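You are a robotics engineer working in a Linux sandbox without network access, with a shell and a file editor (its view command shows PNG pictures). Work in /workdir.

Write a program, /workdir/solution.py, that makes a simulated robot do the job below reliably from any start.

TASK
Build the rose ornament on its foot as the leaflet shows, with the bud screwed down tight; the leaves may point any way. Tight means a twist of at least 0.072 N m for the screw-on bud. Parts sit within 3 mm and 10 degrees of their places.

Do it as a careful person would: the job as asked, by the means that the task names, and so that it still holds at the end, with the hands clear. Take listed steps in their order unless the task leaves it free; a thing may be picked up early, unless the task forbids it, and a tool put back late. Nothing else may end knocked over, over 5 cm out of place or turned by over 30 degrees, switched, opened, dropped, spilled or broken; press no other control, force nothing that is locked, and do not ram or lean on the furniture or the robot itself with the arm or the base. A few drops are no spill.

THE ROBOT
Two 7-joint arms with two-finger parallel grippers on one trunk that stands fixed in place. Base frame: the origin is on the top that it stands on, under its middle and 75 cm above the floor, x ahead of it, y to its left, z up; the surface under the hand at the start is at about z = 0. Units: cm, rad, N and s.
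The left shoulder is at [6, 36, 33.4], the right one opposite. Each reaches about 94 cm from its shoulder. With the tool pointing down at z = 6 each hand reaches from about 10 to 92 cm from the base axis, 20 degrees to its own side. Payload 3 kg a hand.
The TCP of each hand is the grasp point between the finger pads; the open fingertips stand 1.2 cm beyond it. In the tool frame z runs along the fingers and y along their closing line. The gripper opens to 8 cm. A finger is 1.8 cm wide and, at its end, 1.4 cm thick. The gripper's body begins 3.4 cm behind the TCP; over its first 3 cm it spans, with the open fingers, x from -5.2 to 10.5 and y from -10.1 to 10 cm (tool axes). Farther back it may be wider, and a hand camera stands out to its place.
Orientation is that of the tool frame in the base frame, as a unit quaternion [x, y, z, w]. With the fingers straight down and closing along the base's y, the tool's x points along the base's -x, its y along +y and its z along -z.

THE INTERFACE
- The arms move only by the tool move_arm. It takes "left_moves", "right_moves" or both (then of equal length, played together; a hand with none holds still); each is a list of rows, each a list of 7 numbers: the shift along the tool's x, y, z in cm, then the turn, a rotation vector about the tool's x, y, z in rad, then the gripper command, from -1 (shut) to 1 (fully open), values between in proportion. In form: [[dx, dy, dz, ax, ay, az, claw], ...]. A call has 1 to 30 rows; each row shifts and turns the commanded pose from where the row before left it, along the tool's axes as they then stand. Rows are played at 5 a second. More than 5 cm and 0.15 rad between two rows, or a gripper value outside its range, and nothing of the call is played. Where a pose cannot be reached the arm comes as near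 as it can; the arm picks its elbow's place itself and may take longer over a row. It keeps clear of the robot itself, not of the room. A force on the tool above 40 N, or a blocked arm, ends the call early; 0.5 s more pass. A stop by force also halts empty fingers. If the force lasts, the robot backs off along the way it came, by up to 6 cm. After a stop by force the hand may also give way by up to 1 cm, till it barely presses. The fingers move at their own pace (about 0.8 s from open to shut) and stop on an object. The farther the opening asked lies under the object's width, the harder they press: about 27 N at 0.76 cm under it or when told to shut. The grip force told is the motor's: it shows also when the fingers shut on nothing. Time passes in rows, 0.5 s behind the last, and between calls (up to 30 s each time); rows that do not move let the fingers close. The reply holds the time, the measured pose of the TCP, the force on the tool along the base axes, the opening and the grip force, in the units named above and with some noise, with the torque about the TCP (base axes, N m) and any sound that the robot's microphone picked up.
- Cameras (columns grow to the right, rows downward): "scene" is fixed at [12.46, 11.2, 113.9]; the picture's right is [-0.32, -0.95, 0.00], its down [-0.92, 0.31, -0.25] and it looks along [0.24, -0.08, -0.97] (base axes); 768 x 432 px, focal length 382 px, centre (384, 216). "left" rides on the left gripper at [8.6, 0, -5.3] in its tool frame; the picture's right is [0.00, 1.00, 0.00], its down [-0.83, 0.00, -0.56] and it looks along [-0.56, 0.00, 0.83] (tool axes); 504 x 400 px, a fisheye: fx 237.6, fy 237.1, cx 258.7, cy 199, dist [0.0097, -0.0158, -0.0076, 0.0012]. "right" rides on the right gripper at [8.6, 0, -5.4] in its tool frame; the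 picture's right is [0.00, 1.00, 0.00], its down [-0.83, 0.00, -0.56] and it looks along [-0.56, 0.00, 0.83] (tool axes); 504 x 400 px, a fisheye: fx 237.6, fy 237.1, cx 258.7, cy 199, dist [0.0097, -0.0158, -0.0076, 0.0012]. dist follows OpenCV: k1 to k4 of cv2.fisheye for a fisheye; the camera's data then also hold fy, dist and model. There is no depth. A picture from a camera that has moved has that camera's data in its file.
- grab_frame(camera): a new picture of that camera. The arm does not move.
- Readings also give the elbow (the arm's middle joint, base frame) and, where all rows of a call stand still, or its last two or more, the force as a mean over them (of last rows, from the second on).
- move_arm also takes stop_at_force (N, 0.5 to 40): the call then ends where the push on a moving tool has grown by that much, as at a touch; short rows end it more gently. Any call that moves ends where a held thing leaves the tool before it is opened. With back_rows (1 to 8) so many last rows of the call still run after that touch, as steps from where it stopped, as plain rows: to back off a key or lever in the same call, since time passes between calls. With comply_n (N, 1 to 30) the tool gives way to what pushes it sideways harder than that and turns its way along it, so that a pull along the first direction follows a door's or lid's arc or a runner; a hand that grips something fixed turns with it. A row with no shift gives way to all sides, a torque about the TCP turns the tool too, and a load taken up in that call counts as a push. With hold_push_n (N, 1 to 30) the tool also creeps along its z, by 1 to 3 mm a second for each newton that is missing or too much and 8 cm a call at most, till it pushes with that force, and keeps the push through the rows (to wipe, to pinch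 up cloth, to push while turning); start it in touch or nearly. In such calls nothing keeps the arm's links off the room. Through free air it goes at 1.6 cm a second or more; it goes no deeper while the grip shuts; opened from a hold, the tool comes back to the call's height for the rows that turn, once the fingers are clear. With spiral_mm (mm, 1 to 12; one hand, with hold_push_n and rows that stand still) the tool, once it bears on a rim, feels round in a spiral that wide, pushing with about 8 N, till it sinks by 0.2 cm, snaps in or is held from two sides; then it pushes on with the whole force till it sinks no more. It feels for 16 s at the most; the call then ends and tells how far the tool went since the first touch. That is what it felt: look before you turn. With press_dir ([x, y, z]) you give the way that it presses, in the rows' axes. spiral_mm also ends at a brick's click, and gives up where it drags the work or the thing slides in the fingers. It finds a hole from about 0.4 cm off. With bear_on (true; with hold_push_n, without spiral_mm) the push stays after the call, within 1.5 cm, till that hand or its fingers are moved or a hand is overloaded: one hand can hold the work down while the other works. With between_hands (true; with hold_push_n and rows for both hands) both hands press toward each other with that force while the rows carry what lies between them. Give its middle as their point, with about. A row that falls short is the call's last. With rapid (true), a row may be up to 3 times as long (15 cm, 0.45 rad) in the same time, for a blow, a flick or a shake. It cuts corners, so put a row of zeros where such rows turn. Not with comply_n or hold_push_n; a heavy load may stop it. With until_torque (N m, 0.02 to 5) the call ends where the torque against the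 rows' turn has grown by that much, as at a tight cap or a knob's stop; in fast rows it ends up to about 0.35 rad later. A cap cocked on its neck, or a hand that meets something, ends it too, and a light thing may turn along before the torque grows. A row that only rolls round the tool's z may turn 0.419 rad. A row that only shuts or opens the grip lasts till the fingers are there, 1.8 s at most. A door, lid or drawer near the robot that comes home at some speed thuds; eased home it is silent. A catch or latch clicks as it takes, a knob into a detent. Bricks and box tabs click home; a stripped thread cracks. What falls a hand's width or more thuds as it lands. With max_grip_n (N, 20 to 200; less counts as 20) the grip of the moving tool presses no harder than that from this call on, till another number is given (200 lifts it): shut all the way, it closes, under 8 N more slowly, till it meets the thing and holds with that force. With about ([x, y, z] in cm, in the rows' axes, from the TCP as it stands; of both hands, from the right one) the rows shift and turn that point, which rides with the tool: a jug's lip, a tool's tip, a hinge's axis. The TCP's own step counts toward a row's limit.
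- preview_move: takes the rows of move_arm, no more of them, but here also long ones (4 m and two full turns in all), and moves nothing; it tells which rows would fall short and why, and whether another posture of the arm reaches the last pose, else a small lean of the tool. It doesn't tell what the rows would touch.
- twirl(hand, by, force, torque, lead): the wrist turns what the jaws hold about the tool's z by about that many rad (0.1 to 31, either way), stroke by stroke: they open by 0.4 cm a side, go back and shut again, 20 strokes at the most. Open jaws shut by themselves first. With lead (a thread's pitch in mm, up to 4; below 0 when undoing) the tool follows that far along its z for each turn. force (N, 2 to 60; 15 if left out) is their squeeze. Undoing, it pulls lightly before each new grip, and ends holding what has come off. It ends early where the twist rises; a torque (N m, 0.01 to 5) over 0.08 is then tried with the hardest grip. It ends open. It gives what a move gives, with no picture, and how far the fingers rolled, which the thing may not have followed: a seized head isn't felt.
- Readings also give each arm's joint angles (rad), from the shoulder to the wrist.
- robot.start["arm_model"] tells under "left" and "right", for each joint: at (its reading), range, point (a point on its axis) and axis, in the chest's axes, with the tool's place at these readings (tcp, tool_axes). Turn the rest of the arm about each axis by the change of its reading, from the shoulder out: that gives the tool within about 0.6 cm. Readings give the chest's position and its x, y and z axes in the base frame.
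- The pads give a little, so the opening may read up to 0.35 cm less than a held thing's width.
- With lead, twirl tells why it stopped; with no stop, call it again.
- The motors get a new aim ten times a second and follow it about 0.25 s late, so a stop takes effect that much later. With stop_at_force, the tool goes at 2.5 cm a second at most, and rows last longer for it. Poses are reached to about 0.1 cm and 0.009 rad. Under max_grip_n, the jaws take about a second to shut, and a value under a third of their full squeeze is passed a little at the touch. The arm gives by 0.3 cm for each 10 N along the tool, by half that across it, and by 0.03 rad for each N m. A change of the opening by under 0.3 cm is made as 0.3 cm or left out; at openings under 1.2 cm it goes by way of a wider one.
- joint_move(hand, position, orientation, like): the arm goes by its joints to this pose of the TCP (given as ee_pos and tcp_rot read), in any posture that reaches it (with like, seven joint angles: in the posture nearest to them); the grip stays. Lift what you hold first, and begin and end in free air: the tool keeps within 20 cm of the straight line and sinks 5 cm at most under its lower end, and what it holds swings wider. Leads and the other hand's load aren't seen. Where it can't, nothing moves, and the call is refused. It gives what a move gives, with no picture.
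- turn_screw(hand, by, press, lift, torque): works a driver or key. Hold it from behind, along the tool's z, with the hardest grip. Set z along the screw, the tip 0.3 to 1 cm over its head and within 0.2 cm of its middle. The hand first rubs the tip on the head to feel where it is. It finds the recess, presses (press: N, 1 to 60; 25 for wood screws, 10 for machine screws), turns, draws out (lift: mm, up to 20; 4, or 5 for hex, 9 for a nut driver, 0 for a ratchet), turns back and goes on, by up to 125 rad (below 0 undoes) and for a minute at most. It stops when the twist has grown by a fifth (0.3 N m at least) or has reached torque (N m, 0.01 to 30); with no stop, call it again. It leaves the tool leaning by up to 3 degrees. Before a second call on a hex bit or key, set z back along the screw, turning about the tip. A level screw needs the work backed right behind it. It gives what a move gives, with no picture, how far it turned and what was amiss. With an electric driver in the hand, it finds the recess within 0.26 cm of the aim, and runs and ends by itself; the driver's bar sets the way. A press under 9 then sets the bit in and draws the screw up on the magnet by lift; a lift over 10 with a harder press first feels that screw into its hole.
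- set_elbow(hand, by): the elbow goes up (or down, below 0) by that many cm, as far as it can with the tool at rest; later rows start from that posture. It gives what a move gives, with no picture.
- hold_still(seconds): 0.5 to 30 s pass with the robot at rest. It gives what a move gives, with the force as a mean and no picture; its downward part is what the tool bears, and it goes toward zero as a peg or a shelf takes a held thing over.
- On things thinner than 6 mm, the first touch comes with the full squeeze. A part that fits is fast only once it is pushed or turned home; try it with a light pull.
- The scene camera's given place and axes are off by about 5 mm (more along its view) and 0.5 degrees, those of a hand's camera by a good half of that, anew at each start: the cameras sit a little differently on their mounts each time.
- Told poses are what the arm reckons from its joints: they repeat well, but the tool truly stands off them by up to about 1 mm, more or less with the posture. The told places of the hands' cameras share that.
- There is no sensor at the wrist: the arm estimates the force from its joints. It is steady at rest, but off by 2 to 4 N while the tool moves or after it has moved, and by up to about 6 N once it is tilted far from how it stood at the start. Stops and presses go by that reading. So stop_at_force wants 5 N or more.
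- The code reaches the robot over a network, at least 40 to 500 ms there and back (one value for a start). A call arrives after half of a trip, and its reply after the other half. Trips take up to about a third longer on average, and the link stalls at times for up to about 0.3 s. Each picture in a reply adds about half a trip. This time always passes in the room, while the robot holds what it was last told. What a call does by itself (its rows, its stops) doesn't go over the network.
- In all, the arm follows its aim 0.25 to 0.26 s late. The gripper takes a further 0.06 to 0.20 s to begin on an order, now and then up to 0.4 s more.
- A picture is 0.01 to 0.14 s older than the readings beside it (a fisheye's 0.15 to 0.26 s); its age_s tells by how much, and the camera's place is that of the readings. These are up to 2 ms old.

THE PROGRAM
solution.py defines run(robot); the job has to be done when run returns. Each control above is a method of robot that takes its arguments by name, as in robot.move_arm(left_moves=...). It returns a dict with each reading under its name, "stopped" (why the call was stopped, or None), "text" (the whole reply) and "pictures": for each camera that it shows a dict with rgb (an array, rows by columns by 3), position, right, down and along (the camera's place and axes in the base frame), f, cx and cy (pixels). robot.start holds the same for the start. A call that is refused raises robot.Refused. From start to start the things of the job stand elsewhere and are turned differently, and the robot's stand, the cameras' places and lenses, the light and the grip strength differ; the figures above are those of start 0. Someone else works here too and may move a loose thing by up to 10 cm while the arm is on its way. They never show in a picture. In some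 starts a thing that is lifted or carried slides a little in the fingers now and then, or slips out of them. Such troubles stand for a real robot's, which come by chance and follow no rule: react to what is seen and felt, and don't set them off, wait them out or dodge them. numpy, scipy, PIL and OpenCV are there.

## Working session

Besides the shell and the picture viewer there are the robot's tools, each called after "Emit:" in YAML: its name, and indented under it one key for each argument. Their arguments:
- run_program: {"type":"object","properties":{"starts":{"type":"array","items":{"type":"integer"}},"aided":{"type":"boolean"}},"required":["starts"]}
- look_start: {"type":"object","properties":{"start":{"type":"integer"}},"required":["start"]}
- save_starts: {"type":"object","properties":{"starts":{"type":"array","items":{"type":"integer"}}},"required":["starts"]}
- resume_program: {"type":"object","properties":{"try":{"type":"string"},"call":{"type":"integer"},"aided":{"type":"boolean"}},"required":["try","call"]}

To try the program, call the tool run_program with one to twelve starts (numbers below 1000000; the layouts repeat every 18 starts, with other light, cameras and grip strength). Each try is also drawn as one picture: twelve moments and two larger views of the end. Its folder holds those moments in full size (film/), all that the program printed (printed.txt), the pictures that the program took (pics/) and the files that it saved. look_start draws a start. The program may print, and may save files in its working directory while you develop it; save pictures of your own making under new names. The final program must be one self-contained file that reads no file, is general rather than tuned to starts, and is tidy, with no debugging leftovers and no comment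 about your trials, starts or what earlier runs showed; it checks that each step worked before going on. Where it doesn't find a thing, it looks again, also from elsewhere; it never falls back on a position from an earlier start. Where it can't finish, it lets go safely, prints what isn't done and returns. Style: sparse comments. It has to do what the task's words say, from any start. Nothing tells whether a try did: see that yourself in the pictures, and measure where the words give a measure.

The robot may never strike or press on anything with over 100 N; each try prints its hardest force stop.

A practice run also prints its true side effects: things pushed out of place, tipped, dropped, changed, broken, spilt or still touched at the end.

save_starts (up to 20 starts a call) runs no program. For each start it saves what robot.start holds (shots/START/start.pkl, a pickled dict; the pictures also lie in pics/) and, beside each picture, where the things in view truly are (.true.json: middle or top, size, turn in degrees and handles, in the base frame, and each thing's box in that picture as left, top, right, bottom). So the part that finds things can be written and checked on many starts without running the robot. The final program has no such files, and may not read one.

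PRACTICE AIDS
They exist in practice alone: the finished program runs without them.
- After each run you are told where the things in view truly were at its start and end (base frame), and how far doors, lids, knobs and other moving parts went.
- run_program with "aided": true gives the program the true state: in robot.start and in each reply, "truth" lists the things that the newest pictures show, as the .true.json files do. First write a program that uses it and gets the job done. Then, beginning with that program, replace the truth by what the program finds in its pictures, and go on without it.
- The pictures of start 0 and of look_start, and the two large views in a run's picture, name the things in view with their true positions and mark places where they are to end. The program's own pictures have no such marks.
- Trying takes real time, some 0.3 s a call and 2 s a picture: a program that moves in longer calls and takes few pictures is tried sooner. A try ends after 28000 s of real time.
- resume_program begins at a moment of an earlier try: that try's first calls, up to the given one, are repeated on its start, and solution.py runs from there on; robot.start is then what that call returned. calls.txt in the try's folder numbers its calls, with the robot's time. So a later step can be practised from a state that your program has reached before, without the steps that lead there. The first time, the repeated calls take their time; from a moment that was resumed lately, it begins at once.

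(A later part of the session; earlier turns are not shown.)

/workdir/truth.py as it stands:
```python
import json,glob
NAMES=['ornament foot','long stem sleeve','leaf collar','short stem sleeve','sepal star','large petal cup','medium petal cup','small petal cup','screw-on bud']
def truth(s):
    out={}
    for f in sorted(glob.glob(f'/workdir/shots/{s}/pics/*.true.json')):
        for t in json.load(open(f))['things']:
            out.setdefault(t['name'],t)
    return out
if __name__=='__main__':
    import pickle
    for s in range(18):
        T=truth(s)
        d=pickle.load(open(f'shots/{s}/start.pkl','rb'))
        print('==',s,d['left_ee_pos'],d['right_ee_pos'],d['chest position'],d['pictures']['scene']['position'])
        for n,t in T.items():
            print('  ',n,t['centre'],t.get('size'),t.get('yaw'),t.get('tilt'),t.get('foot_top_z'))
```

```bash
cd /workdir && cat src/h_survey.py src/i_grasp.py src/j_table.py
```

```text
CELL = 0.4


def lying_ways(name):
    """The ways in which a part may rest on the table: for each, how usual it is and its turns about the vertical."""
    fold = SHAPES[name].fold
    about_axis = np.arange(0, 2 * math.pi / fold, (24 if name in WALLS else 12) * DEG) if fold else [0.0]
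    round_table = np.arange(0, 2 * math.pi if fold else math.pi, 18 * DEG)
    ways = [(0.0, 0, about_axis)]
    if name in WALLS:
        ways += [(0.1, 65, round_table), (0.1, 180, about_axis)]
    elif name == "leaf collar":
        ways += [(0.02, 90, round_table), (0.06, 180, about_axis)]
    elif name == "sepal star":
        ways += [(0.06, 180, about_axis)]
    elif name != "foot":
        ways += [(0.0, 90, round_table)]
    return [(odd, [rot(yaw * Z) @ rot(tilt * DEG * X) for yaw in yaws]) for odd, tilt, yaws in ways]


def middle_of(name, T):
    return apply(T, [SHAPES[name].middle])[0]


def best_rest(name, T, views, reaches, hiding=()):
    """Settles a part from each of the turns about the vertical that look alike from afar."""
    shape, lying = SHAPES[name], abs(T[2, 2]) < 0.7
    yaws = (-24, 0, 24) if name in WALLS else (0, 45, 90, 135) if lying and name == "short sleeve" else (0,)
    starts = [nudged(T, shape.middle, np.array([0, 0, 0, 0, 0, yaw * DEG])) for yaw in yaws]
    return max((settle(shape, start, views, reaches, hiding) for start in starts), key=first)


class Survey:
    """What a set of views from above tells about the things on the table."""

    def __init__(self, views):
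        self.views = views
        self.cells = lattice((-4, 74), (-70, 70), (0.2, 7.4), CELL)
        colours = ("green", "pink", "white", "wood")
        votes = np.zeros(self.cells.shape[:3] + (4,), np.float32)
        for view in views:
            masks = np.stack([view.mask(colour) for colour in colours], -1) * view.open_pixels()[..., None]
            votes += sample(masks, view.project(self.cells))
        doubt = votes.sum(-1) * 0.25 + votes[..., 3] * 1.5 + 0.25
        self.hull = {colour: votes[..., i] / (0.75 * votes[..., i] + doubt) for i, colour in enumerate(colours[:3])}

    def guesses(self, name):
        """Poses in which the part would fill cells of its colour and have none round it."""
        shape = SHAPES[name]
        hull = np.pad(self.hull[KINDS.get(shape.colour, shape.colour)], ((22, 22), (22, 22), (0, 16)))
        near = np.argwhere(ndimage.maximum_filter(hull.max(2), 3) > 0.55)
        near = near[((near >= 22) & (near < np.array(hull.shape[:2]) - 22)).all(1)]
        if not len(near):
            return []
        strides = np.array([hull.shape[1] * hull.shape[2], hull.shape[2], 1])
        around = lattice((-8.4, 8.5), (-8.4, 8.5), (0, 0.1), CELL).reshape(-1, 3)
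        found = []
        for odd, turns in lying_ways(name):
            scores, poses = [], []
            for turn in turns:
                T = pose(turn, -turn @ shape.middle)
                T[2, 3] += 0.6 * (name != "foot") - apply(T, shape.cloud)[:, 2].min()
                cloud = apply(T, shape.cloud)
                apart, nearest = cKDTree(cloud[:, :2]).query(around[:, :2])
                ring = (around + cloud[nearest] * Z)[(apart > 0.7) & (apart < 1.2)]
                means = []
                for points in (cloud, ring):
                    points = points[::1 + len(points) // 70]
                    offsets = np.round((points - 0.2 * Z) / CELL).astype(int) @ strides
                    means.append(hull.ravel()[(near @ strides[:2])[:, None] + offsets].mean(1))
                scores.append(means[0] - means[1] - odd)
                poses.append(T)
            scores, places = np.array(scores), self.cells[near[:, 0] - 22, near[:, 1] - 22, 0] * [1, 1, 0]
            for _ in range(3):
                i, k = np.unravel_index(scores.argmax(), scores.shape)
                found.append((scores[i, k], odd, shifted(poses[i], places[k])))
                scores[:, np.linalg.norm(places - places[k], axis=1) < 3] = -1
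        top = max(score for score, _, _ in found)
        return [guess for guess in found if guess[0] > max(0.3, top - 0.25)]

    def nearest_views(self, point, count=4):
        seeing = [view for view in self.views if view.sees(point[None], 0.5)[0]]
        return sorted(seeing, key=lambda view: np.linalg.norm(view.eye - point))[:count * (len(seeing) > 1)]

    def find(self, names, hiding, refuted):
        """For each named part that is seen, the poses that it may have there, the likeliest first."""
        ranked = []
        for name in names:
            for _, odd, T in self.guesses(name):
                score, T = best_rest(name, T, self.nearest_views(middle_of(name, T)), (5, 3, 2, 2), hiding)
                ranked.append((score - odd / 2, name, odd, T))
        ranked.sort(key=first, reverse=True)
        places, found = {}, {}
        for score, name, odd, T in ranked:
            middle = middle_of(name, T)
            owner = [n for n, place in places.items() if np.linalg.norm(place - middle) < 2.2]
            wrong = any(n == name and np.linalg.norm(place - middle) < 1.5 for n, place in refuted)
            if score > 0.58 and name not in places and not owner and not wrong:
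                places[name], found[name] = middle, [(odd, T)]
            elif owner == [name]:
                found[name].append((odd, T))
        return found

    def clutter(self, known):
        """Points in whatever stands on the table, apart from the known points."""
        cells = lattice((-6, 84), (-78, 78), (1.5, 34), 1.0)
        free, hidden = np.zeros((2,) + cells.shape[:3], np.float32)
        for view in self.views:
            grey = np.log(view.smooth.sum(-1) + 60)
            plain = cv2.morphologyEx(grey, cv2.MORPH_GRADIENT, np.ones((3, 3))) < 0.15
            table = cv2.erode((plain & (view.mask("wood") > 0.5)).astype(np.float32), np.ones((5, 5)))
            room = view.open_pixels()
            votes = sample(np.stack([table * room, (1 - view.covered_by(known)) * room], -1), view.project(cells))
            free += votes[..., 0]
            hidden += votes[..., 1]
        unexplained = (hidden > 1.5) | (cKDTree(known).query(cells, distance_upper_bound=4)[0] > 4)
        return cells[np.logical_and.accumulate((free < 0.5) & unexplained, axis=2)]


DOWN = np.diag([-1.0, 1, -1])
# The hand behind its fingers, as boxes in the tool's axes: palm, the box on its back, camera, bracket and wrist.
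HAND = np.array([[[-2.4, -10.2, -6], [2.4, 10.2, -3.4]], [[-3.3, -10.5, -11], [3.3, 10.5, -6]],
                 [[-5.3, -2.3, -8.5], [-2, 2.3, -4.4]], [[7.2, -1.9, -8.2], [10.7, 1.9, -4.6]],
                 [[2, -1, -10], [8, 1, -6.3]], [[-6, -9, -15], [6, 9, -11]], [[-5, -5, -24], [5, 5, -15]]])

# The tool's pose in the part's axes, the opening before, the reading when shut, and how much speaks against it.
Grasp = namedtuple("Grasp", "kind tool opening width cost")


def hand_gap(tools, opening, points):
    """The least gap between the hand at each of the poses and the points."""
    tools = np.asarray(tools, np.float32)
    flat, gaps = tools.reshape(-1, 4, 4), []
    boxes = np.concatenate([finger_boxes(opening)[::2], HAND]).astype(np.float32)
    for tool in flat:
        local = (points - tool[:3, 3]) @ tool[:3, :3]
        local[:, 1] = np.abs(local[:, 1])
        local = local[((local > (-9, -1, -27)) & (local < (14, 13.5, 4))).all(1)].T
        outside = np.maximum(boxes[:, 0, :, None] - local, local - boxes[:, 1, :, None])
        gaps.append(outside.max(1).min(initial=3.0))
    return np.reshape(gaps, tools.shape[:-2])


def hand_bottom(tools, opening):
    boxes = np.concatenate([finger_boxes(opening), HAND])
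    up = tools[..., None, 2, :3]
    return tools[..., 2, 3] + np.minimum(boxes[:, 0] * up, boxes[:, 1] * up).sum(-1).min(-1)


def round_grasps(ways, turns, opening, width):
    """Grasps across a round body; each way is a height, the tool's tilt from the body's axis, and a cost."""
    return [Grasp((height, tilt), pose(rot(turn * DEG * Z) @ DOWN @ rot(tilt * DEG * Y), height * Z), opening, width, cost)
            for height, tilt, cost in ways for turn in turns]


def petal_pinches(name, lean, phase):
    (radius, height), _ = wall(WALLS[name], 0.88)
    z = np.array([-math.sin(lean * DEG), 0, -math.cos(lean * DEG)])
    grasps = []
    for side, (swing, back, cost) in itertools.product((1, -1), ((0, 0.7, 0), (18, 0.85, 1), (-18, 0.85, 1))):
        tool = pose(frame(z, side * X) @ rot(swing * DEG * Y), (radius, 0, height) - back * z)
        grasps += [Grasp((side, swing), pose(rot((phase + k * FIFTH) * Z)) @ tool, 1.7, 0.45, cost) for k in range(5)]
    return grasps


def blade_pinches():
    """Grasps from the edge on one of the collar's leaves, for a collar that lies on its side."""
    grasps = []
    for edge, side, turn in itertools.product((1, -1), (1, -1), (0, math.pi)):
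        tool = pose(frame(edge * Y, side * np.array([-0.06, 0, 1])), (4.4, -0.3 * edge, 1.76))
        grasps.append(Grasp((edge, side), pose(rot(turn * Z)) @ tool, 2.2, 0.25, 1))
    return grasps


def sepal_wedges():
    """Grasps with one finger on a sepal's tip and the other between the two sepals opposite."""
    grasps = []
    for side, tilt, k in itertools.product((1, -1), (0, 20, -20), range(5)):
        tool = pose(frame(-Z, side * X) @ rot(tilt * DEG * Y), (0.66, 0, 1.6))
        tool = shifted(tool, 0.45 * math.tan(tilt * DEG) * side * Y)
        grasps.append(Grasp((side, tilt), pose(rot((k + 0.5) * FIFTH * Z)) @ tool, 8.0, 6.45, abs(tilt) / 15))
    return grasps


ROUND = range(0, 360, 20)
GRASPS = {
    "long sleeve": round_grasps([(3.1, 0, 0.3), (3.0, 25, 0.2), (2.9, 50, 0), (2.6, 70, 0), (2.4, 90, 0),
                                 (3.0, -25, 0.4), (2.6, -50, 0.4)], ROUND, 3.8, 2.2),
    "leaf collar": round_grasps([(1.5, 0, 0.1), (1.6, 25, 0.1), (1.7, 50, 0.2), (1.6, -25, 0.3)], (0, 180), 4.0, 2.45)
    + round_grasps([(1.55, 0, 0.4), (1.65, 25, 0.4)], (-20, 20, 160, 200), 5.0, 2.45) + blade_pinches(),
    "short sleeve": round_grasps([(2.0, 0, 0.1), (1.9, 25, 0.1), (1.9, 50, 0.1), (1.5, 70, 0), (1.3, 90, 0),
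                                  (1.9, -25, 0.3), (1.5, -50, 0.4)], ROUND, 3.8, 2.2),
    "sepal star": sepal_wedges(),
    "large cup": petal_pinches("large cup", 31, 0),
    "medium cup": petal_pinches("medium cup", 22, FIFTH / 2),
    "small cup": petal_pinches("small cup", 12, 0),
    "bud": round_grasps([(4.6, 0, 0), (4.6, 25, 0), (4.2, 50, 0), (4.2, 60, 0.1), (4.5, 70, 0), (4.6, -25, 0),
                         (4.6, -45, 0.5), (3.2, 90, 0), (3.2, 110, 0.2), (3.2, -70, 0.2), (3.2, -90, 0)], ROUND, 5.0, 3.1)
    + [Grasp(("ends", side), pose(frame(-X, side * Z), 3.14 * Z), 7.8, 6.15, 0.8) for side in (1, -1)],
}


def same_poses(name, T):
    """The poses that a part can't be told from, with a lying round part's x pointing up."""
    poses = [T]
    if "sleeve" in name:
        poses.append(T @ pose(rot(math.pi * X), 2 * SHAPES[name].middle))
    if SHAPES[name].fold == 0 and abs(T[2, 2]) < 0.7:
        poses = [pose(frame(U[:3, 2], np.cross(U[:3, 2], Z)), U[:3, 3]) for U in poses]
    return poses


# Where the left camera surveys from and what it looks at; the right one mirrors that.
LOOKOUTS = np.array([[[40, 8, 40], [36, 16, 0]], [[28, 14, 42], [32, 24, 0]], [[42, 40, 40], [36, 32, 0]],
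                     [[32, 56, 44], [32, 48, 0]]], float)


class Table:
    """What is known of the table, and the ways of looking at it."""

    def __init__(self, rig):
        self.rig = rig
        self.foot, self.built, self.loose, self.refuted = None, {}, {}, []
        self.clutter = lattice((14, 80), (-78, 78), (22, 23), 2).reshape(-1, 3)
        self.surveys = 0
        self.refresh()

    def ornament(self):
        if self.foot is None:
            return []
        parts = [(SHAPES[name], self.foot @ offset) for name, offset in self.built.items()]
        return [(SHAPES["foot"], self.foot), (SHAPES["stem"], self.foot)] + parts

    def bodies(self, without=None):
        return self.ornament() + [(SHAPES[name], ways[0][1]) for name, ways in self.loose.items() if name != without]

    def points(self, without=None):
        return np.concatenate([np.zeros((0, 3))] + [apply(T, shape.cloud) for shape, T in self.bodies(without)])

    def refresh(self):
        self.rig.obstacles = cKDTree(np.concatenate([self.clutter, self.points()]))

    def on_axis(self, z):
        return self.foot[:3, 3] * [1, 1, 0] + z * Z

    def top(self):
        return max(apply(T, shape.points)[:, 2].max() for shape, T in self.ornament())

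    def from_stem(self, name, T):
        return (middle_of(name, T) - self.foot[:3, 3]) * [1, 1, 0]

    def free_places(self, without):
        """A few places on the table with room round them, well away from the foot."""
        places = lattice((32, 56), (-44, 45), (0, 1), 2).reshape(-1, 3)
        room = cKDTree(np.concatenate([self.clutter, self.points(without)])[:, :2]).query(places[:, :2])[0]
        worth = np.minimum(room, 12) - 0.1 * np.abs(places[:, 0] - 42)
        worth[(room < SHAPES[without].radius + 1.5) | (np.linalg.norm(places - self.on_axis(0), axis=1) < 22)] = 0
        chosen = []
        while worth.max() > 0 and len(chosen) < 3:
            chosen.append(places[worth.argmax()])
            worth[np.linalg.norm(places - chosen[-1], axis=1) < 12] = 0
        return chosen

    def survey(self):
        """Looks over the whole table with both hands, from a little elsewhere each time."""
        rig, views = self.rig, []
        wander = 6 * heading(2.4 * self.surveys) * (self.surveys > 0)
        for hand in HANDS:
            rig.use(hand)
            rig.jaws(hand, 8)
            own = []
            for eye, target in (LOOKOUTS + wander) * [1, rig.arms[hand].side, 1]:
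                q, found = rig.arms[hand].postures([rig.aim(hand, target, eye, X)])
                if found[0] and rig.clearance(hand, q)[0] > 0:
                    rig.travel(hand, q[0])
                    own.append(rig.look(hand))
            if rig.table_tint[hand] is None:
                own.append(rig.view(hand, rig.robot.start))
                rig.calibrate(hand, own)
            views += own
        self.surveys += 1
        survey = Survey(views)
        before = self.foot
        self.find_foot(survey)
        wanted = [name for name in SEAT if name not in self.built]
        self.loose = survey.find(wanted, self.ornament(), self.refuted)
        clutter = survey.clutter(self.points()[::3])
        bases = np.array([arm.shoulder[:2] for arm in rig.arms.values()])
        self.clutter = clutter[np.linalg.norm(clutter[:, None, :2] - bases, axis=-1).min(1) > 11]
        self.refresh()
        if before is None or gap(before, self.foot)[0] > 0.4:
            self.measure_foot()

    def fit_ornament(self, T, views, reaches, spread=SLIDING, hiding=()):
        riders = [(SHAPES[name], offset) for name, offset in self.built.items() if name != "leaf collar"]
        if "leaf collar" in self.built:
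            hiding = [*hiding, (SHAPES["leaf collar"], T @ self.built["leaf collar"])]
        return fit(SHAPES["foot"], T, views, reaches, spread, hiding, [(SHAPES["stem"], np.eye(4))] + riders)

    def find_foot(self, survey):
        starts = [pose(None, T[:3, 3] * [1, 1, 0]) for _, _, T in survey.guesses("foot")]
        if self.foot is not None:
            starts = [self.foot] + [pose(self.foot[:3, :3], T[:3, 3]) for T in starts]
        fits = [self.fit_ornament(T, survey.nearest_views(T[:3, 3]), (5, 3, 2)) for T in starts]
        T, score = max(fits, key=itemgetter(1), default=(None, 0))
        if score < 0.45:
            raise Trouble("the foot is not to be seen")
        self.foot = T

    def measure_foot(self):
        """The stem's place and turn, from three sides."""
        views = []
        for _ in range(3):
            views.append(self.glance(self.on_axis(15.5), (15, 19, 24), (32, 45), apart=views))
        T, score = self.fit_ornament(self.foot, views, (10, 6, 3, 2))
        if "sepal star" in self.built:
            starts = [T @ pose(rot(yaw * Z)) for yaw in np.arange(-3, 3) * FIFTH / 6]
            T, score = max((self.fit_ornament(U, views, (6, 3, 2), FLAT) for U in starts), key=itemgetter(1))
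        else:
            bare = SEAT[next(name for name in SEAT if name not in self.built)] + 1.5
            T = pose(rot(stem_yaw(views, T[:3, 3] * [1, 1, 0], max(bare, 7)) * Z), T[:3, 3])
            T, score = self.fit_ornament(T, views, (3, 2, 2))
        if score < 0.45:
            raise Trouble("the foot is not where it was seen")
        self.foot = pose(rot(math.atan2(T[1, 0], T[0, 0]) * Z), T[:3, 3] * [1, 1, 0])
        self.refresh()

    def track_foot(self, view, hiding=()):
        """Follows small shifts of the ornament. False if it is no longer there."""
        T, score = self.fit_ornament(self.foot, [view], (7, 4, 3, 2), hiding=hiding)
        shift = (T[:3, 3] - self.foot[:3, 3]) * [1, 1, 0]
        far = np.linalg.norm(shift)
        if score < 0.45 or far > 0.8:
            return False
        self.foot = shifted(self.foot, shift * np.interp(far, (0.3, 0.5), (0.25, 0.8)))
        return True

    def glance(self, target, distances, elevations, apart=(), bearing=None):
        """A close view of the target: from another side than the given views, or from near the given bearing."""
        rig = self.rig
        ways = list(itertools.product(distances, elevations, np.arange(0, 360, 20) * DEG))
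        eyes = np.array([target + d * (math.cos(e * DEG) * heading(a) + math.sin(e * DEG) * Z) for d, e, a in ways])
        far, _, side = np.array(ways).T
        cost = 0.12 * (far - far.min())
        for view in apart:
            taken = math.atan2(*(view.eye - target)[1::-1])
            cost += 3 * np.maximum(0, 1.5 - np.abs(wrap(side - taken)))
        if bearing is not None:
            cost += 3 * wrap(side - bearing) ** 2
        sight = target + unit(eyes - target)[:, None] * np.arange(7, 15)[:, None]
        cost += 4 * (rig.obstacles.query(sight, distance_upper_bound=3)[0].min(1) < 1.5)
        options = []
        for hand in HANDS:
            q, found = rig.arms[hand].postures([rig.aim(hand, target, eye) for eye in eyes])
            resting = np.abs(rig.joints(hand) - rig.rest(hand)).max() < 0.25
            total = np.where(found, cost + rig.effort(hand, q) + 0.4 * resting, np.inf)
            options += [(total[i], hand, q[i]) for i in np.argsort(total)[:4] if np.isfinite(total[i])]
        for _, hand, q in sorted(options, key=first):
            rig.use(hand)
            if rig.route(hand, q) is not None:
                rig.travel(hand, q)
                return rig.look(hand)
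        raise Trouble("there is no place to look from")

    def inspect(self, name):
        """A loose part's pose, from two close views."""
        for _ in range(2):
            if name not in self.loose:
                self.survey()
        if name not in self.loose:
            self.refuted = []
            raise Trouble("the %s is not to be seen" % name)
        T = self.loose[name][0][1]
        target, views = middle_of(name, T), []
        for end in (1, -1):
            if name == "bud" and abs(T[2, 2]) < 0.7:
                views.append(self.glance(target, (17, 22), (45, 58), bearing=math.atan2(end * T[1, 2], end * T[0, 2])))
            else:
                views.append(self.glance(target, (18, 23), (52, 68), apart=views))
        hiding = self.bodies(without=name)
        fits = [(odd, *best_rest(name, T, views, (10, 6, 3, 2, 2), hiding)) for odd, T in self.loose[name]]
        _, score, T = max(fits, key=lambda entry: entry[1] - entry[0] / 2)
        if score < 0.68:
            self.refuted.append((name, target))
            del self.loose[name]
            raise Trouble("the %s is not where it was seen" % name)
        if name == "bud":
            ends = [settle(SHAPES[name], U, views, (4, 3, 2, 2), hiding) for U in (T, T @ pose(rot(math.pi * X), 6.15 * Z))]
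            T = max(ends, key=lambda end: 3 * end[0] + smooth_end(end[1], views))[1]
        self.loose[name] = [(0, T)]
        self.refresh()
        return T

    def on_stem(self, name, T):
        """Looks for a part that was let go on the stem at T. It counts as built if it is down, else as loose."""
        shape, offset, views = SHAPES[name], inv(self.foot) @ T, []
        yaws = (0, -20, 20, -45, 45, 90) if name == "leaf collar" else (0,)
        seats = (SEAT[name], STUD) if name == "bud" else (SEAT[name],)
        self.loose[name] = [(0, T)]
        self.refresh()
        for heights in (seats, seats, np.arange(SEAT[name], STEM_TOP + 0.5, 0.7)):
            views.append(self.glance(middle_of(name, T), (17, 21, 26), (30, 42), apart=views))
            self.track_foot(views[-1], [(shape, T)])
            starts = [at_height(self.foot @ offset @ pose(rot(yaw * DEG * Z)), z) for yaw in yaws for z in heights]
            U, score = max((fit(shape, start, views, (8, 5, 3, 2, 2), THREADED, self.ornament()) for start in starts),
                           key=itemgetter(1))
            if score > 0.6 and seats[0] - 0.25 < U[2, 3] < seats[-1] + 0.25:
                self.built[name] = at_height(inv(self.foot) @ U, np.clip(U[2, 3], seats[0], seats[-1]))
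                break
        self.loose[name] = [(0, U)]
        if name in self.built or score < 0.6:
            del self.loose[name]
        self.refresh()
        return name in self.built
```

```bash
cd /workdir && cat src/k_job.py; cat x_dev.py; cat mk.sh; cat ed.py
```

```text
Pick = namedtuple("Pick", "hand grasp posture hover")
NEAR = 3.5
# A bud that lies nearer than this to the stem would be hemmed in by the leaves and petals.
HEMMED = 17.5


class Job:
    """Builds the rose, part by part."""

    def __init__(self, robot):
        self.rig = Rig(robot)
        self.table = Table(self.rig)
        self.way_out = dict.fromkeys(HANDS, ())
        self.held = None
        self.failed, self.put = [], {}
        self.tight = False

    def go(self, hand, *way, **options):
        if not self.rig.line(hand, *way, **options):
            raise Trouble("the %s hand did not get there: %s" % (hand, self.rig.reading["stopped"]))

    def feel(self, hand, goal, step=0.3):
        """Goes gently toward the goal until something is in the way. Returns how much was left to go."""
        left = gap(self.rig.tool(hand), goal)[0]
        for _ in range(4):
            self.rig.line(hand, goal, step=step, stop_at_force=6)
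            before, left = left, gap(self.rig.tool(hand), goal)[0]
            if not self.rig.reading["stopped"] or left < 0.15 or before - left < 0.2:
                break
        return left

    def leave(self, hand):
        way, self.way_out[hand] = self.way_out[hand], ()
        if len(way):
            self.go(hand, *way)

    def placings(self, name, G, opening):
        """For each turn on the stem: the part's pose at height zero, and how far down the hand can take it."""
        table = self.table
        yaws = np.arange(5) * FIFTH if SHAPES[name].fold == 5 else np.arange(0, 360, 20) * DEG
        seats = np.array([table.foot @ pose(rot(yaw * Z)) for yaw in yaws])
        if name in WALLS:
            return seats, np.full(len(seats), SEAT[name] + 0.1)
        heights = np.array([19, 18, 16.8]) if name == "bud" else np.append(np.arange(18, SEAT[name] + 0.3, -0.6), SEAT[name] + 0.1)
        tools = np.array([at_height(seats, z) @ G for z in heights])
        points = table.points(without=name)[::2]
        clear = (hand_gap(tools, opening, points) > 0.25) & (hand_bottom(tools, opening) > 2)
        count = np.logical_and.accumulate(clear, 0).sum(0)
        lowest = np.append(np.inf, heights)[count]
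        good = lowest <= (heights[-1] if name == "bud" else SHOULDER - 1.2)
        return seats[good], lowest[good]

    def over(self, seats, G):
        """The tool's poses with the part just over the ornament, and a little off from there."""
        above = at_height(seats, self.table.top() + 1.5) @ G
        return above, shifted(backed(above, 4), 2.5 * Z)

    def plan_place(self, hand, name, G, placings):
        """The easiest of the placings: its cost, the posture to begin in, the part's pose and its lowest height."""
        rig, (seats, lowest) = self.rig, placings
        if not len(seats):
            return np.inf, None, None, None
        above, ready = self.over(seats, G)
        down = at_height(seats, lowest) @ G
        q, found = rig.arms[hand].postures(ready)
        passed, good = rig.follow(hand, q, [above, (above + down) / 2, down])
        cost = rig.effort(hand, q) + rig.arms[hand].strain(passed[:, -1]) + 0.05 * (lowest - SEAT[name])
        cost[~(found & good) | (rig.clearance(hand, passed[:, -1], True, True) < 0.5)] = np.inf
        i = cost.argmin()
        return cost[i], q[i], seats[i], lowest[i]

    def pickings(self, name, T):
        """Every grasp of the part at T that the hand has room for, as (cost, pick), the easiest first."""
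        rig, table = self.rig, self.table
        lowest = apply(T, SHAPES[name].points)[:, 2].min()
        floor = BOARD if lowest > 0.5 else 0.0
        parts, clutter = (points[np.linalg.norm(points - T[:3, 3], axis=1) < 36]
                          for points in (table.points(without=name)[::2], table.clutter))
        options = []
        for U, grasp in itertools.product(same_poses(name, T), GRASPS[name]):
            tool = U @ grasp.tool
            if tool[2, 2] > -0.5:
                continue
            back = max(0, floor + 0.3 - hand_bottom(tool, grasp.opening)) / -tool[2, 2]
            if back > (0.75 if grasp.width > 1 else 0.3):
                continue
            tool = backed(tool, back)
            near = backed(tool, NEAR)
            way = np.array([tool, backed(tool, NEAR / 2), near] + [shifted(P, z * Z) for P in (tool, near) for z in (3, 7, 12)])
            room = min(hand_gap(way, grasp.opening, parts).min(), hand_gap(way[:3], grasp.opening, clutter).min() + 0.5)
            if room > 0.2:
                cost = grasp.cost + max(0, 1.5 - room) ** 2 + 0.5 * back + abs(tool[2, 1]) * (grasp.width > 1) * abs(T[2, 2] < 0.7)
                cost += sum(2 for F in self.failed if np.all(np.less(gap(F, tool), (1.5, 0.3))))
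                options.append((cost, grasp._replace(tool=inv(T) @ tool), tool))
        if not options:
            return []
        costs, tools = np.array([option[0] for option in options]), np.array([option[2] for option in options])
        picks = []
        for hand in HANDS:
            arm, todo = rig.arms[hand], np.ones(len(tools), bool)
            for height in (15, table.top() + 8)[int(lowest > 2.5):]:
                near = backed(tools, NEAR)
                hover = at_height(near, np.maximum(height, near[:, 2, 3] + 2))
                q, found = arm.postures(hover)
                passed, good = rig.follow(hand, q, [(hover + near) / 2, near, tools, at_height(tools, hover[:, 2, 3])])
                total = costs + rig.effort(hand, q) + arm.strain(passed[:, 2])
                good &= found & todo & np.isfinite(total) & (rig.clearance(hand, passed[:, 2], True, True) > 0.3)
                picks += [(total[i], Pick(hand, options[i][1], q[i], hover[i, 2, 3])) for i in np.flatnonzero(good)]
                todo &= ~good
        return sorted(picks, key=first)

    def plan_pick(self, name, T):
        """The easiest grasp with which the part can also be put on the stem, after its cost."""
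        nominal = {grasp.kind: grasp for grasp in GRASPS[name]}
        placings, costs, best = {}, {}, (np.inf, None)
        for cost, pick in self.pickings(name, T):
            if cost >= best[0]:
                break
            grasp = nominal[pick.grasp.kind]
            if grasp.kind not in placings:
                placings[grasp.kind] = self.placings(name, grasp.tool, grasp.opening)
            key = pick.hand, grasp.kind
            if key not in costs:
                costs[key] = self.plan_place(pick.hand, name, grasp.tool, placings[grasp.kind])[0]
            if cost + costs[key] < best[0]:
                best = cost + costs[key], pick
        return best

    def plan_shift(self, name, T):
        """A grasp, and the posture and pose in which it lays the part down where it is easy to take."""
        rig, table, shape = self.rig, self.table, SHAPES[name]
        picks = self.pickings(name, T)[:24]
        attitudes = [levelled(shape, T, 0)] + [np.eye(4)] * int(name != "bud" and T[2, 2] < 0.7)
        rests = [shifted(pose(rot(yaw * DEG * Z)), place) @ shifted(U, middle_of(name, U) * [-1, -1, 0])
                 for place in table.free_places(name) for U in attitudes for yaw in range(0, 360, 45)]
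        worth = np.array([self.plan_pick(name, rest)[0] if picks else np.inf for rest in rests])
        rests, worth = np.array(rests)[np.isfinite(worth)], worth[np.isfinite(worth)]
        points, best = np.concatenate([table.points(without=name)[::2], table.clutter]), (np.inf,)
        for cost, pick in picks:
            if not len(rests) or cost + worth.min() > best[0]:
                break
            tools, opening = rests @ pick.grasp.tool, pick.grasp.opening
            q, found = rig.arms[pick.hand].postures(at_height(tools, 15))
            passed, good = rig.follow(pick.hand, q, [at_height(tools, 9), tools])
            good &= found & (hand_bottom(tools, opening) > 0.1) & (hand_gap(tools, opening, points) > 1)
            good &= rig.clearance(pick.hand, passed[:, -1], True, True) > 0.3
            total = np.where(good, cost + worth + rig.effort(pick.hand, q), np.inf)
            i = total.argmin()
            best = min(best, (total[i], pick, q[i], rests[i]), key=first)
        if not np.isfinite(best[0]):
            raise Trouble("there is no way to grip the %s" % name)
        return best[1:]

    def take(self, name, T, pick):
        """Grips the part and lifts it. Returns the tool's pose in the part's axes."""
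        rig, table, shape = self.rig, self.table, SHAPES[name]
        hand, grasp = pick.hand, pick.grasp
        self.failed.append(T @ grasp.tool)
        rig.use(hand)
        rig.travel(hand, pick.posture)
        rig.jaws(hand, grasp.opening)
        self.way_out[hand] = [rig.tool(hand)]
        near = backed(T @ grasp.tool, NEAR)
        if self.feel(hand, near, 0.5) > 0.5:
            raise Trouble("something is in the way to the %s" % name)
        spread = (0.3, 0.3, 0.04, 0.01, 0.01, 0.1)
        U, score = fit(shape, T, [rig.look(hand)], (8, 5, 3, 2, 2), spread, table.bodies(without=name))
        if score < 0.55 or gap(T, U)[0] > 0.7:
            self.failed.pop()
            raise Trouble("the %s has been moved" % name)
        goal = U @ grasp.tool
        self.way_out[hand] = [backed(goal, NEAR), *self.way_out[hand]]
        self.go(hand, backed(goal, NEAR - 0.5))
        if self.feel(hand, goal) > 0.7:
            raise Trouble("the fingers can't get round the %s" % name)
        self.held = hand, name, rig.tool(hand), grasp.opening
        width = rig.jaws(hand, 0, max_grip_n=20)
        if abs(width - grasp.width) > 0.6:
            self.let_go()
            raise Trouble("the fingers missed the %s" % name)
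        tool = rig.tool(hand)
        G = inv(U) @ tool
        del table.loose[name]
        table.refresh()
        rig.load[hand] = apply(inv(G), shape.cloud[::1 + len(shape.cloud) // 60])
        away = table.from_stem(name, U)
        far = np.linalg.norm(away)
        lifted = shifted(tool, 1.5 * Z + max(0, 7.5 + shape.radius - far) * (far > 3) * unit(away))
        self.way_out[hand] = [at_height(lifted, pick.hover)]
        self.go(hand, shifted(tool, 1.5 * Z), lifted, step=0.5)
        self.go(hand, self.way_out[hand].pop(), step=2)
        self.failed.pop()
        return self.in_hand(hand, name, G, rig.look(hand))

    def in_hand(self, hand, name, G, view):
        """How the part now sits in the hand."""
        shape, expected = SHAPES[name], view.tool @ inv(G)
        T, score = fit(shape, expected, [view], (5, 3, 2, 2), KNOWN)
        U, freer = fit(shape, expected, [view], (14, 9, 6, 3, 2, 2), (0.8, 0.8, 0.8, 0.3, 0.3, 0.3))
        if freer > score + 0.08:
            T, score = U, freer
        if score < 0.55:
            raise Trouble("the %s does not sit in the hand as it should" % name)
        return inv(T) @ view.tool

    def let_go(self, opening=None):
        hand, _, _, wide = self.held
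        self.rig.jaws(hand, opening or wide)
        self.held = self.rig.load[hand] = None

    def set_down(self, goal):
        """Lowers what is held to where the tool's goal has it rest, lets go and draws back."""
        hand = self.held[0]
        self.way_out[hand] = [self.rig.tool(hand)]
        self.go(hand, shifted(goal, 2.5 * Z), step=1.5)
        self.feel(hand, goal)
        tool = self.rig.tool(hand)
        self.way_out[hand] = [backed(tool, NEAR), at_height(backed(tool, NEAR), 16)]
        self.let_go()
        self.leave(hand)
        return tool

    def shift(self, name):
        """Lays the part down elsewhere."""
        T = self.table.inspect(name)
        pick, q, rest = self.plan_shift(name, T)
        G = self.take(name, T, pick)
        self.rig.travel(pick.hand, q)
        G = self.in_hand(pick.hand, name, G, self.rig.look(pick.hand))
        self.table.loose[name] = [(0, self.set_down(rest @ G) @ inv(G))]
        self.table.refresh()

    def put_on(self, name, pick, G):
        """Threads the held part on the stem and lets it go."""
        rig, table, hand = self.rig, self.table, pick.hand
        cost, q, seat, lowest = self.plan_place(hand, name, G, self.placings(name, G, pick.grasp.opening))
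        if not np.isfinite(cost):
            raise Trouble("the %s can't be put on as it is held" % name)
        turn = inv(table.foot) @ seat
        rig.travel(hand, q)
        view = rig.look(hand)
        G = self.in_hand(hand, name, G, view)
        if not table.track_foot(view, [(SHAPES[name], view.tool @ inv(G))]):
            raise Trouble("the foot has been moved")
        above, ready = self.over(table.foot @ turn, G)
        self.way_out[hand] = [above, ready]
        self.go(hand, above, step=1.5)
        self.put[name] = at_height(turn, SEAT[name])
        self.thread(hand, name, turn, G, lowest)
        out = backed(rig.tool(hand), 3.0 * (name in WALLS))
        self.way_out[hand] = [out, at_height(out, max(ready[2, 3], table.top() + 10))]
        self.let_go(1.4 if name in WALLS else None)
        self.leave(hand)

    def thread(self, hand, name, turn, G, lowest):
        """Lowers the part on the stem, feeling for the stem's end and then for its flats."""
        rig, table, keyed = self.rig, self.table, SHAPES[name].fold == 5
        at_top = [pose(None, aside) for aside in (spiral(0.1, 30) if name == "bud" else spiral(0.2, 12))]
        at_shoulder = [pose(None, aside) for aside in spiral(0.055, 36)]
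        if keyed:
            at_shoulder = [pose(rot(sign * angle * DEG * Z)) for angle in (7, 14, 21, 28, 35) for sign in (1, -1)]
        through = STEM_TOP - 0.25 if name == "bud" else max(lowest + 0.25, SHOULDER - 0.8)
        foot = centre = table.foot
        start = STEM_TOP + 0.4
        while True:
            self.go(hand, at_height(foot @ turn, start) @ G, step=0.5)
            self.feel(hand, at_height(foot @ turn, lowest) @ G, 0.25)
            reached = (rig.tool(hand) @ inv(G))[2, 3]
            if reached < through:
                table.foot = foot
                return
            on_top = reached > STEM_TOP - 0.25
            if not on_top and start > STEM_TOP:
                centre, start = foot, SHOULDER + 0.4
            tries = at_top if on_top else at_shoulder
            if not tries:
                raise Trouble("the %s does not go on the stem" % name)
            foot = centre @ tries.pop(0)
            self.go(hand, shifted(rig.tool(hand), 0.5 * Z), step=0.5)
            G = self.in_hand(hand, name, G, rig.look(hand))

    def add(self, name):
        table = self.table
        if name in self.put and name not in table.loose and table.on_stem(name, table.foot @ self.put[name]):
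            return
        T = table.inspect(name)
        pick = self.plan_pick(name, T)[1]
        if pick is None:
            return self.shift(name)
        self.put_on(name, pick, self.take(name, T, pick))
        if not table.on_stem(name, table.foot @ self.put[name]):
            raise Trouble("the %s is not in its place" % name)

    def screw(self):
        """Screws the bud down from above, then tightens it while pressing the foot to the table."""
        rig, table = self.rig, self.table
        grip = table.on_axis(table.built["bud"][2, 3] + 5.0)
        tools = np.array([pose(rot(yaw * DEG * Z) @ DOWN, grip) for yaw in range(0, 360, 20)])
        options = []
        for hand in HANDS:
            q, found = rig.arms[hand].postures(backed(tools, 6))
            middle = (rig.arms[hand].low[6] + rig.arms[hand].high[6]) / 2
            cost = np.where(found, rig.effort(hand, q) + 0.5 * (q[:, 6] - middle) ** 2, np.inf)
            options += [(c, hand, posture, tool) for c, posture, tool in zip(cost, q, tools)]
        cost, hand, q, tool = min(options, key=first)
        if not np.isfinite(cost):
            raise Trouble("no hand gets over the bud")
        rig.use(hand)
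        rig.travel(hand, q)
        rig.jaws(hand, 5)
        if not table.track_foot(rig.look(hand)):
            raise Trouble("the foot has been moved")
        tool[:2, 3] = table.foot[:2, 3]
        self.go(hand, backed(tool, 4))
        self.way_out[hand] = [backed(tool, 8)]
        if self.feel(hand, tool) > 0.4:
            raise Trouble("the fingers can't get round the bud")
        for _ in range(4):
            rig.reading = rig.robot.twirl(hand=hand, by=14, force=15, torque=0.06, lead=1.4)
            if rig.reading["stopped"]:
                break
        tight = self.tighten(hand, at_height(tool, SEAT["bud"] + 5.1))
        self.leave(hand)
        del table.built["bud"]
        if not (table.on_stem("bud", table.foot @ self.put["bud"]) and table.built["bud"][2, 3] < SEAT["bud"] + 0.25 and tight):
            raise Trouble("the bud is not screwed down")
        self.tight = True

    def tighten(self, hand, tool):
        rig = self.rig
        still = [[0] * 6 + [-1]]
        for _ in range(12):
            rig.jaws(hand, 4.6)
            self.go(hand, tool, step=1.0)
            if abs(rig.jaws(hand, 0, max_grip_n=45) - 3.0) > 0.5:
                break
            rig.play(hand, still * 8, hold_push_n=12)
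            before = rig.reading[hand + "_moment"][2]
            stopped = not rig.play(hand, [[0, 0, 0, 0, 0, 0.05, -1]] * 30, hold_push_n=12, until_torque=0.22)
            twist = rig.robot.hold_still(seconds=0.6)[hand + "_moment"][2] - before
            if stopped and twist > 0.14:
                rig.jaws(hand, 5)
                return True
        rig.jaws(hand, 5)
        return False

    def recover(self):
        """Puts back what is held and takes the hands out of the work."""
        rig = self.rig
        if self.held:
            hand, _, origin, _ = self.held
            if rig.opening(hand) > 0.12 and rig.load[hand] is not None:
                self.leave(hand)
                hover = at_height(origin, max(16, origin[2, 3] + 9))
                if gap(at_height(rig.tool(hand), hover[2, 3]), hover)[0] > 1:
                    rig.travel(hand, rig.arms[hand].postures([hover])[0][0])
                self.set_down(origin)
            else:
                self.let_go()
        for hand in HANDS:
            self.leave(hand)

    def step(self, name, troubles):
        """The next thing to do, with the named part next in turn."""
        bud = self.table.loose.get("bud")
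        if name is None:
            self.screw()
        elif name != "bud" and bud and troubles < 2 and np.linalg.norm(self.table.from_stem("bud", bud[0][1])) < HEMMED:
            self.shift("bud")
        else:
            self.add(name)

    def run(self):
        rig, table = self.rig, self.table
        for hand in HANDS:
            rig.line(hand, at_height(rig.tool(hand), 42))
        steps, troubles, known = Counter(), Counter(), False
        while not self.tight:
            name = next((name for name in SEAT if name not in table.built), None)
            steps[name] += 1
            if steps[name] > 10:
                return self.give_up()
            try:
                if not known:
                    self.recover()
                    table.survey()
                    known = True
                self.step(name, troubles[name])
            except Trouble as trouble:
                print("Trouble:", trouble)
                troubles[name] += 1
                known = False
        self.withdraw()
        print("The rose is built and its bud is tight.")

    def withdraw(self):
        for hand in HANDS:
            with suppress(Trouble):
                self.rig.use(hand)

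    def give_up(self):
        with suppress(Trouble):
            self.recover()
        if self.held:
            hand = self.held[0]
            self.feel(hand, at_height(self.rig.tool(hand), 1.5), 0.5)
            self.let_go()
            self.rig.line(hand, shifted(self.rig.tool(hand), 12 * Z))
        self.withdraw()
        missing = [name for name in SEAT if name not in self.table.built]
        print("Not done: " + "".join("the %s is not on the stem, " % name for name in missing) + "the bud is not tight.")


def run(robot):
    Job(robot).run()


# ---- development harness (not part of the solution) ----
import sys, time, pickle, traceback
np.set_printoptions(precision=2, suppress=True, linewidth=220)
TRUE = {'ornament foot':'foot','long stem sleeve':'long sleeve','leaf collar':'leaf collar','short stem sleeve':'short sleeve','sepal star':'sepal star','large petal cup':'large cup','medium petal cup':'medium cup','small petal cup':'small cup','screw-on bud':'bud'}
DEV = dict(views=[], truth={}, fits=[], clock=0)
_run = run
def _callers(n=2, skip=2):
    f = sys._getframe(skip); out = []
    while f and len(out) < n:
        if not f.f_code.co_name.startswith(('<', '_')): out.append(f.f_code.co_name)
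        f = f.f_back
    return '<'.join(out)
def _name(shape): return next(n for n, s in SHAPES.items() if s is shape)
def _err(name, T):
    t = DEV['truth'].get(name)
    if t is None: return ''
    sh = SHAPES[name]; c = middle_of(name, T)
    if name == 'foot': c = T[:3, 3] + 8.7 * Z
    c0 = np.array(t['centre'], float)
    if sh.fold == 5:
        R = rot(t['yaw'] * DEG * Z); p = apply(T, sh.points) @ R; c = R @ ((p.min(0) + p.max(0)) / 2) if t['tilt'] < 3 else c
    s = 'err %s tilt %.0f/%s' % (c - c0, math.degrees(angle_between(T[:3, 2], Z)), t['tilt'])
    if sh.fold == 5 or name == 'foot': s += ' dyaw %.0f' % wrap(math.degrees(math.atan2(T[1, 0], T[0, 0])) - t['yaw'] - 18, 72)
    return s
def _wrap_fit(fn, score_first):
    def g(shape, T, views, *a, **k):
        r = fn(shape, T, views, *a, **k)
        U, sc = r[::-1] if score_first else r
        who = _callers(3)
        if not who.startswith('judged') and 'find<' not in who and not who.endswith('find'):
            name = _name(shape)
            ids = [next((i for i, v in enumerate(DEV['views']) if v['view'] is w), -1) for w in views]
            DEV['fits'].append((who, name, U, ids, sc))
            d = gap(T, U)
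            print('   fit#%d %s %s v%s %.2f moved %.2f/%.1f %s' % (len(DEV['fits']) - 1, who.rsplit('<', 1)[0], name, ids, sc, d[0], math.degrees(d[1]), _err(name, U)))
        return r
    return g
fit = _wrap_fit(fit, False); settle = _wrap_fit(settle, True)
class Spy:
    def __init__(s, robot): s._r = robot; s.start = robot.start; s.Refused = robot.Refused; s.n = 0
    def __getattr__(s, k):
        f = getattr(s._r, k)
        def g(**a):
            s.n += 1
            try: r = f(**a)
            except s.Refused as e:
                print('  REFUSED', k, _callers(4), e); raise
            DEV['clock'] = r.get('clock', 0); DEV['calls'] = s.n
            if k == 'grab_frame' or r.get('truth'):
                for t in r.get('truth') or []:
                    if t['name'] in TRUE: DEV['truth'][TRUE[t['name']]] = t
            h = a.get('hand') or ('left' if 'left_moves' in a else 'right')
            extra = [l for l in r['text'].split('\n') if l.startswith(('sound', 'heard', 'fingers')) or 'sound' in l or 'thud' in l]
            if r.get('stopped') or extra or _callers(1) in ('tighten',) or (k == 'move_arm' and 'max_grip_n' in a) or 'until_torque' in a:
                print('  call %d %s %s %s F%s M%s w%s %s %s' % (s.n, k, _callers(4), np.array(r.get(h + '_ee_pos', 0)), r.get(h + '_wrist_force'), r.get(h + '_moment'), r.get(h + '_grip_width'), (r.get('stopped') or '')[:110], extra))
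            return r
        return g
_look = Rig.look
def look(self, hand):
    v = _look(self, hand); DEV['views'].append(dict(view=v, hand=hand, who=_callers(3), truth=dict(DEV['truth']))); return v
Rig.look = look
def _trace(cls, name, show=lambda r: ''):
    f = getattr(cls, name)
    def g(self, *a, **k):
        print('%s %s  t=%.0f call %s cpu %.0f' % (name, [x for x in a if isinstance(x, str)], DEV['clock'], DEV.get('calls'), time.process_time()))
        r = f(self, *a, **k)
        if show(r): print('  ->', show(r))
        return r
    g.__name__ = '_' + name; g.__code__ = g.__code__.replace(co_name='_g')
    setattr(cls, name, g)
_trace(Job, 'add'); _trace(Job, 'shift'); _trace(Job, 'plan_shift', lambda p: '%s %s rest %s axis %s' % (p[0].hand, p[0].grasp.kind, p[2][:3, 3], p[2][:3, 2])); _trace(Job, 'screw'); _trace(Job, 'recover'); _trace(Table, 'survey')
_trace(Job, 'thread')
_take = Job.take
def take(self, name, T, p):
    print('take %s: %s kind %s hover %.0f q %s' % (name, p.hand, p.grasp.kind, p.hover, p.posture)); return _take(self, name, T, p)
take.__code__ = take.__code__.replace(co_name='_t'); Job.take = take
def run(robot):
    sys.stdout = open('log.txt', 'w', buffering=1)
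    try:
        _run(Spy(robot))
    except Exception:
        traceback.print_exc(file=sys.stdout)
    print('END t=%.0f cpu %.0f' % (DEV['clock'], time.process_time()), {n: (t['centre'], t['yaw'], t['tilt'], t['foot_top_z'][0]) for n, t in DEV['truth'].items()})
    V = [dict(d, view={k: x for k, x in d['view'].__dict__.items() if k not in ('smooth', '_masks')}) for d in DEV['views']]
    pickle.dump((V, DEV['fits']), open('dev.pkl', 'wb'))
cat src/[a-z]_*.py > lib.py
def sub(path, old, new, count=1):
    s=open(path).read()
    assert s.count(old)>=1, (path, old)
    open(path,'w').write(s.replace(old,new,count))
def between(path, a, b, new):
    s=open(path).read(); i=s.index(a); j=s.index(b,i) if b else len(s)
    open(path,'w').write(s[:i]+new+s[j:])
```

```bash
cd /workdir && cat dv.py t_plan.py x_res.py; ls runs
```

```text
import pickle,sys,glob
from lib import *
from PIL import Image
np.set_printoptions(precision=2, suppress=True, linewidth=200)
def load(run):
    run=sorted(glob.glob('runs/*%s'%run))[-1]
    V,F=pickle.load(open(run+'/dev.pkl','rb'))
    for d in V:
        v=View.__new__(View); v.__dict__.update(d['view']); v.smooth=cv2.GaussianBlur(v.rgb.astype(np.float32),(0,0),0.6); v._masks={}; d['view']=v
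    return V,F
def overlay(view,items,centre=None,half=None,n=380,inner=True):
    if centre is None:
        M=np.array([[-n/400,0,n/2+n/400*252],[0,-n/400,n]]); k=1
    else:
        c=view.project(centre); h=half/np.linalg.norm(centre-view.eye)*view.focal[0]*1.05
        k=n/(2*h); M=np.array([[-k,0,n/2+k*c[0]],[0,-k,n/2+k*c[1]]])
    im=cv2.warpAffine(view.rgb,M,(n,n),flags=cv2.INTER_CUBIC)
    for sh,T in items:
        idx,px,nr,out,con,w=sh.edges(view,T,inner,[i for i in items if i[0] is not sh])
        for p,o in zip(px@M[:,:2].T+M[:,2],out):
            cv2.circle(im,(int(p[0]*16),int(p[1]*16)),12,(255,255,0) if o else (0,255,255),-1,cv2.LINE_AA,4)
    return im
def sheet(ims,path='m0.png',cols=4):
    ims=list(ims); 
    while len(ims)%cols and len(ims)>cols: ims.append(ims[0]*0)
    Image.fromarray(np.vstack([np.hstack(ims[i:i+cols]) for i in range(0,len(ims),cols)])).save(path)
if __name__=='__main__':
    V,F=load(sys.argv[1]); ims=[]
    for a in sys.argv[2:]:
        if a[0]=='v': ims.append(overlay(V[int(a[1:])]['view'],[])); continue
        who,name,T,ids,sc=F[int(a)]
        sh=SHAPES[name]
        for i in ids:
            if i<0: continue
            if name=='foot': ims.append(overlay(V[i]['view'],[(sh,T),(SHAPES['stem'],T)]))
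            else: ims.append(overlay(V[i]['view'],[(sh,T)],middle_of(name,T),sh.radius*1.15+0.7))
    sheet(ims)
import pickle,sys,time
from lib import *
from truth import truth
np.set_printoptions(precision=2, suppress=True, linewidth=200)
TRUE = {'ornament foot':'foot','long stem sleeve':'long sleeve','leaf collar':'leaf collar','short stem sleeve':'short sleeve','sepal star':'sepal star','large petal cup':'large cup','medium petal cup':'medium cup','small petal cup':'small cup','screw-on bud':'bud'}
class Fake:
    def __init__(s,n): s.start=pickle.load(open(f'shots/{n}/start.pkl','rb'))
def world(s,upto,leaf_yaw=0):
    job=Job(Fake(s)); t=job.table; T=truth(s)
    f=T['ornament foot']; t.foot=pose(rot((f['yaw']+18)*DEG*Z),[*f['centre'][:2],0])
    for n in list(SEAT)[:list(SEAT).index(upto)]:
        t.built[n]=pose(rot(leaf_yaw*DEG*Z) if n=='leaf collar' else None,SEAT[n]*Z)
    pts=[np.array([[200.,0,0]])]
    for n,x in T.items():
        if n in TRUE or not x.get('size') or x['foot_top_z'][1]<2: continue
        a,b,c=np.array(x['size'])/2+1
        if x['tilt']>20: a=b=max(a,b,c)-1
        p=lattice((-a,a+.1),(-b,b+.1),(1.5,x['foot_top_z'][1]+2),1.0).reshape(-1,3)
        pts.append(apply(pose(rot(x['yaw']*DEG*Z),[*x['centre'][:2],0]),p))
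    t.clutter=np.concatenate(pts)
    for h in HANDS: job.rig.reading[h+'_joint angles']=list(job.rig.rest(h,0))
    t.refresh()
    return job,T
def lying(name,centre,a,z=None):
    R=frame(heading(a),Z); c=np.array(centre,float)
    return pose(R,c-R@SHAPES[name].middle)
if __name__=='__main__':
    job,T=world(0,'bud',-90)
    V,F=pickle.load(open('runs/018_start0/dev.pkl','rb'))
    for i in (114,115):
        B=F[i][2]; job.table.loose['bud']=[(0,B)]; job.table.refresh()
        P=job.pickings('bud',B)
        print(len(P),[(round(c,2),p.hand,p.grasp.kind) for c,p in P])
        print(job.plan_pick('bud',B))
    for g in GRASPS['bud'][::18]:
        pl=job.placings('bud',g.tool,g.opening)
        print(g.kind,len(pl[0]),[job.plan_place(h,'bud',g.tool,pl)[0] for h in HANDS])

import pickle, sys
np.set_printoptions(precision=2, suppress=True, linewidth=200)
def resumed(robot, s=0):
    sys.stdout = open('log.txt', 'w', buffering=1)
    class Shim: start = pickle.load(open('/workdir/shots/%d/start.pkl' % s, 'rb'))
    rig = Rig(Shim); rig.robot = robot
    rig.reading = robot.hold_still(seconds=0.5)
    rig.claw = {h: -1.0 if rig.reading[h + '_gripper_force'] > 5 else float(np.clip(rig.opening(h) / 4 - 1, -1, 1)) for h in HANDS}
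    return rig
def tr(robot, hand, *names):
    t = {t['name']: t for t in robot.grab_frame(camera=hand).get('truth') or []}
    return [(t[n]['centre'], t[n]['yaw'], t[n]['tilt']) if n in t else None for n in names]
002_start0
003_start0
004_start0
005_start0
006_start19
006_start20
006_start21
006_start22
006_start23
006_start24
006_start25
006_start26
006_start27
006_start28
006_start29
006_start30
007_start0
008_start0
009_start0
010_start0
011_start0
012_start0
013_start0
014_start0
015_start0
016_start0
017_start0
018_start0
019_start36
019_start52
020_start36
020_start52
021_start36
022_start36
```

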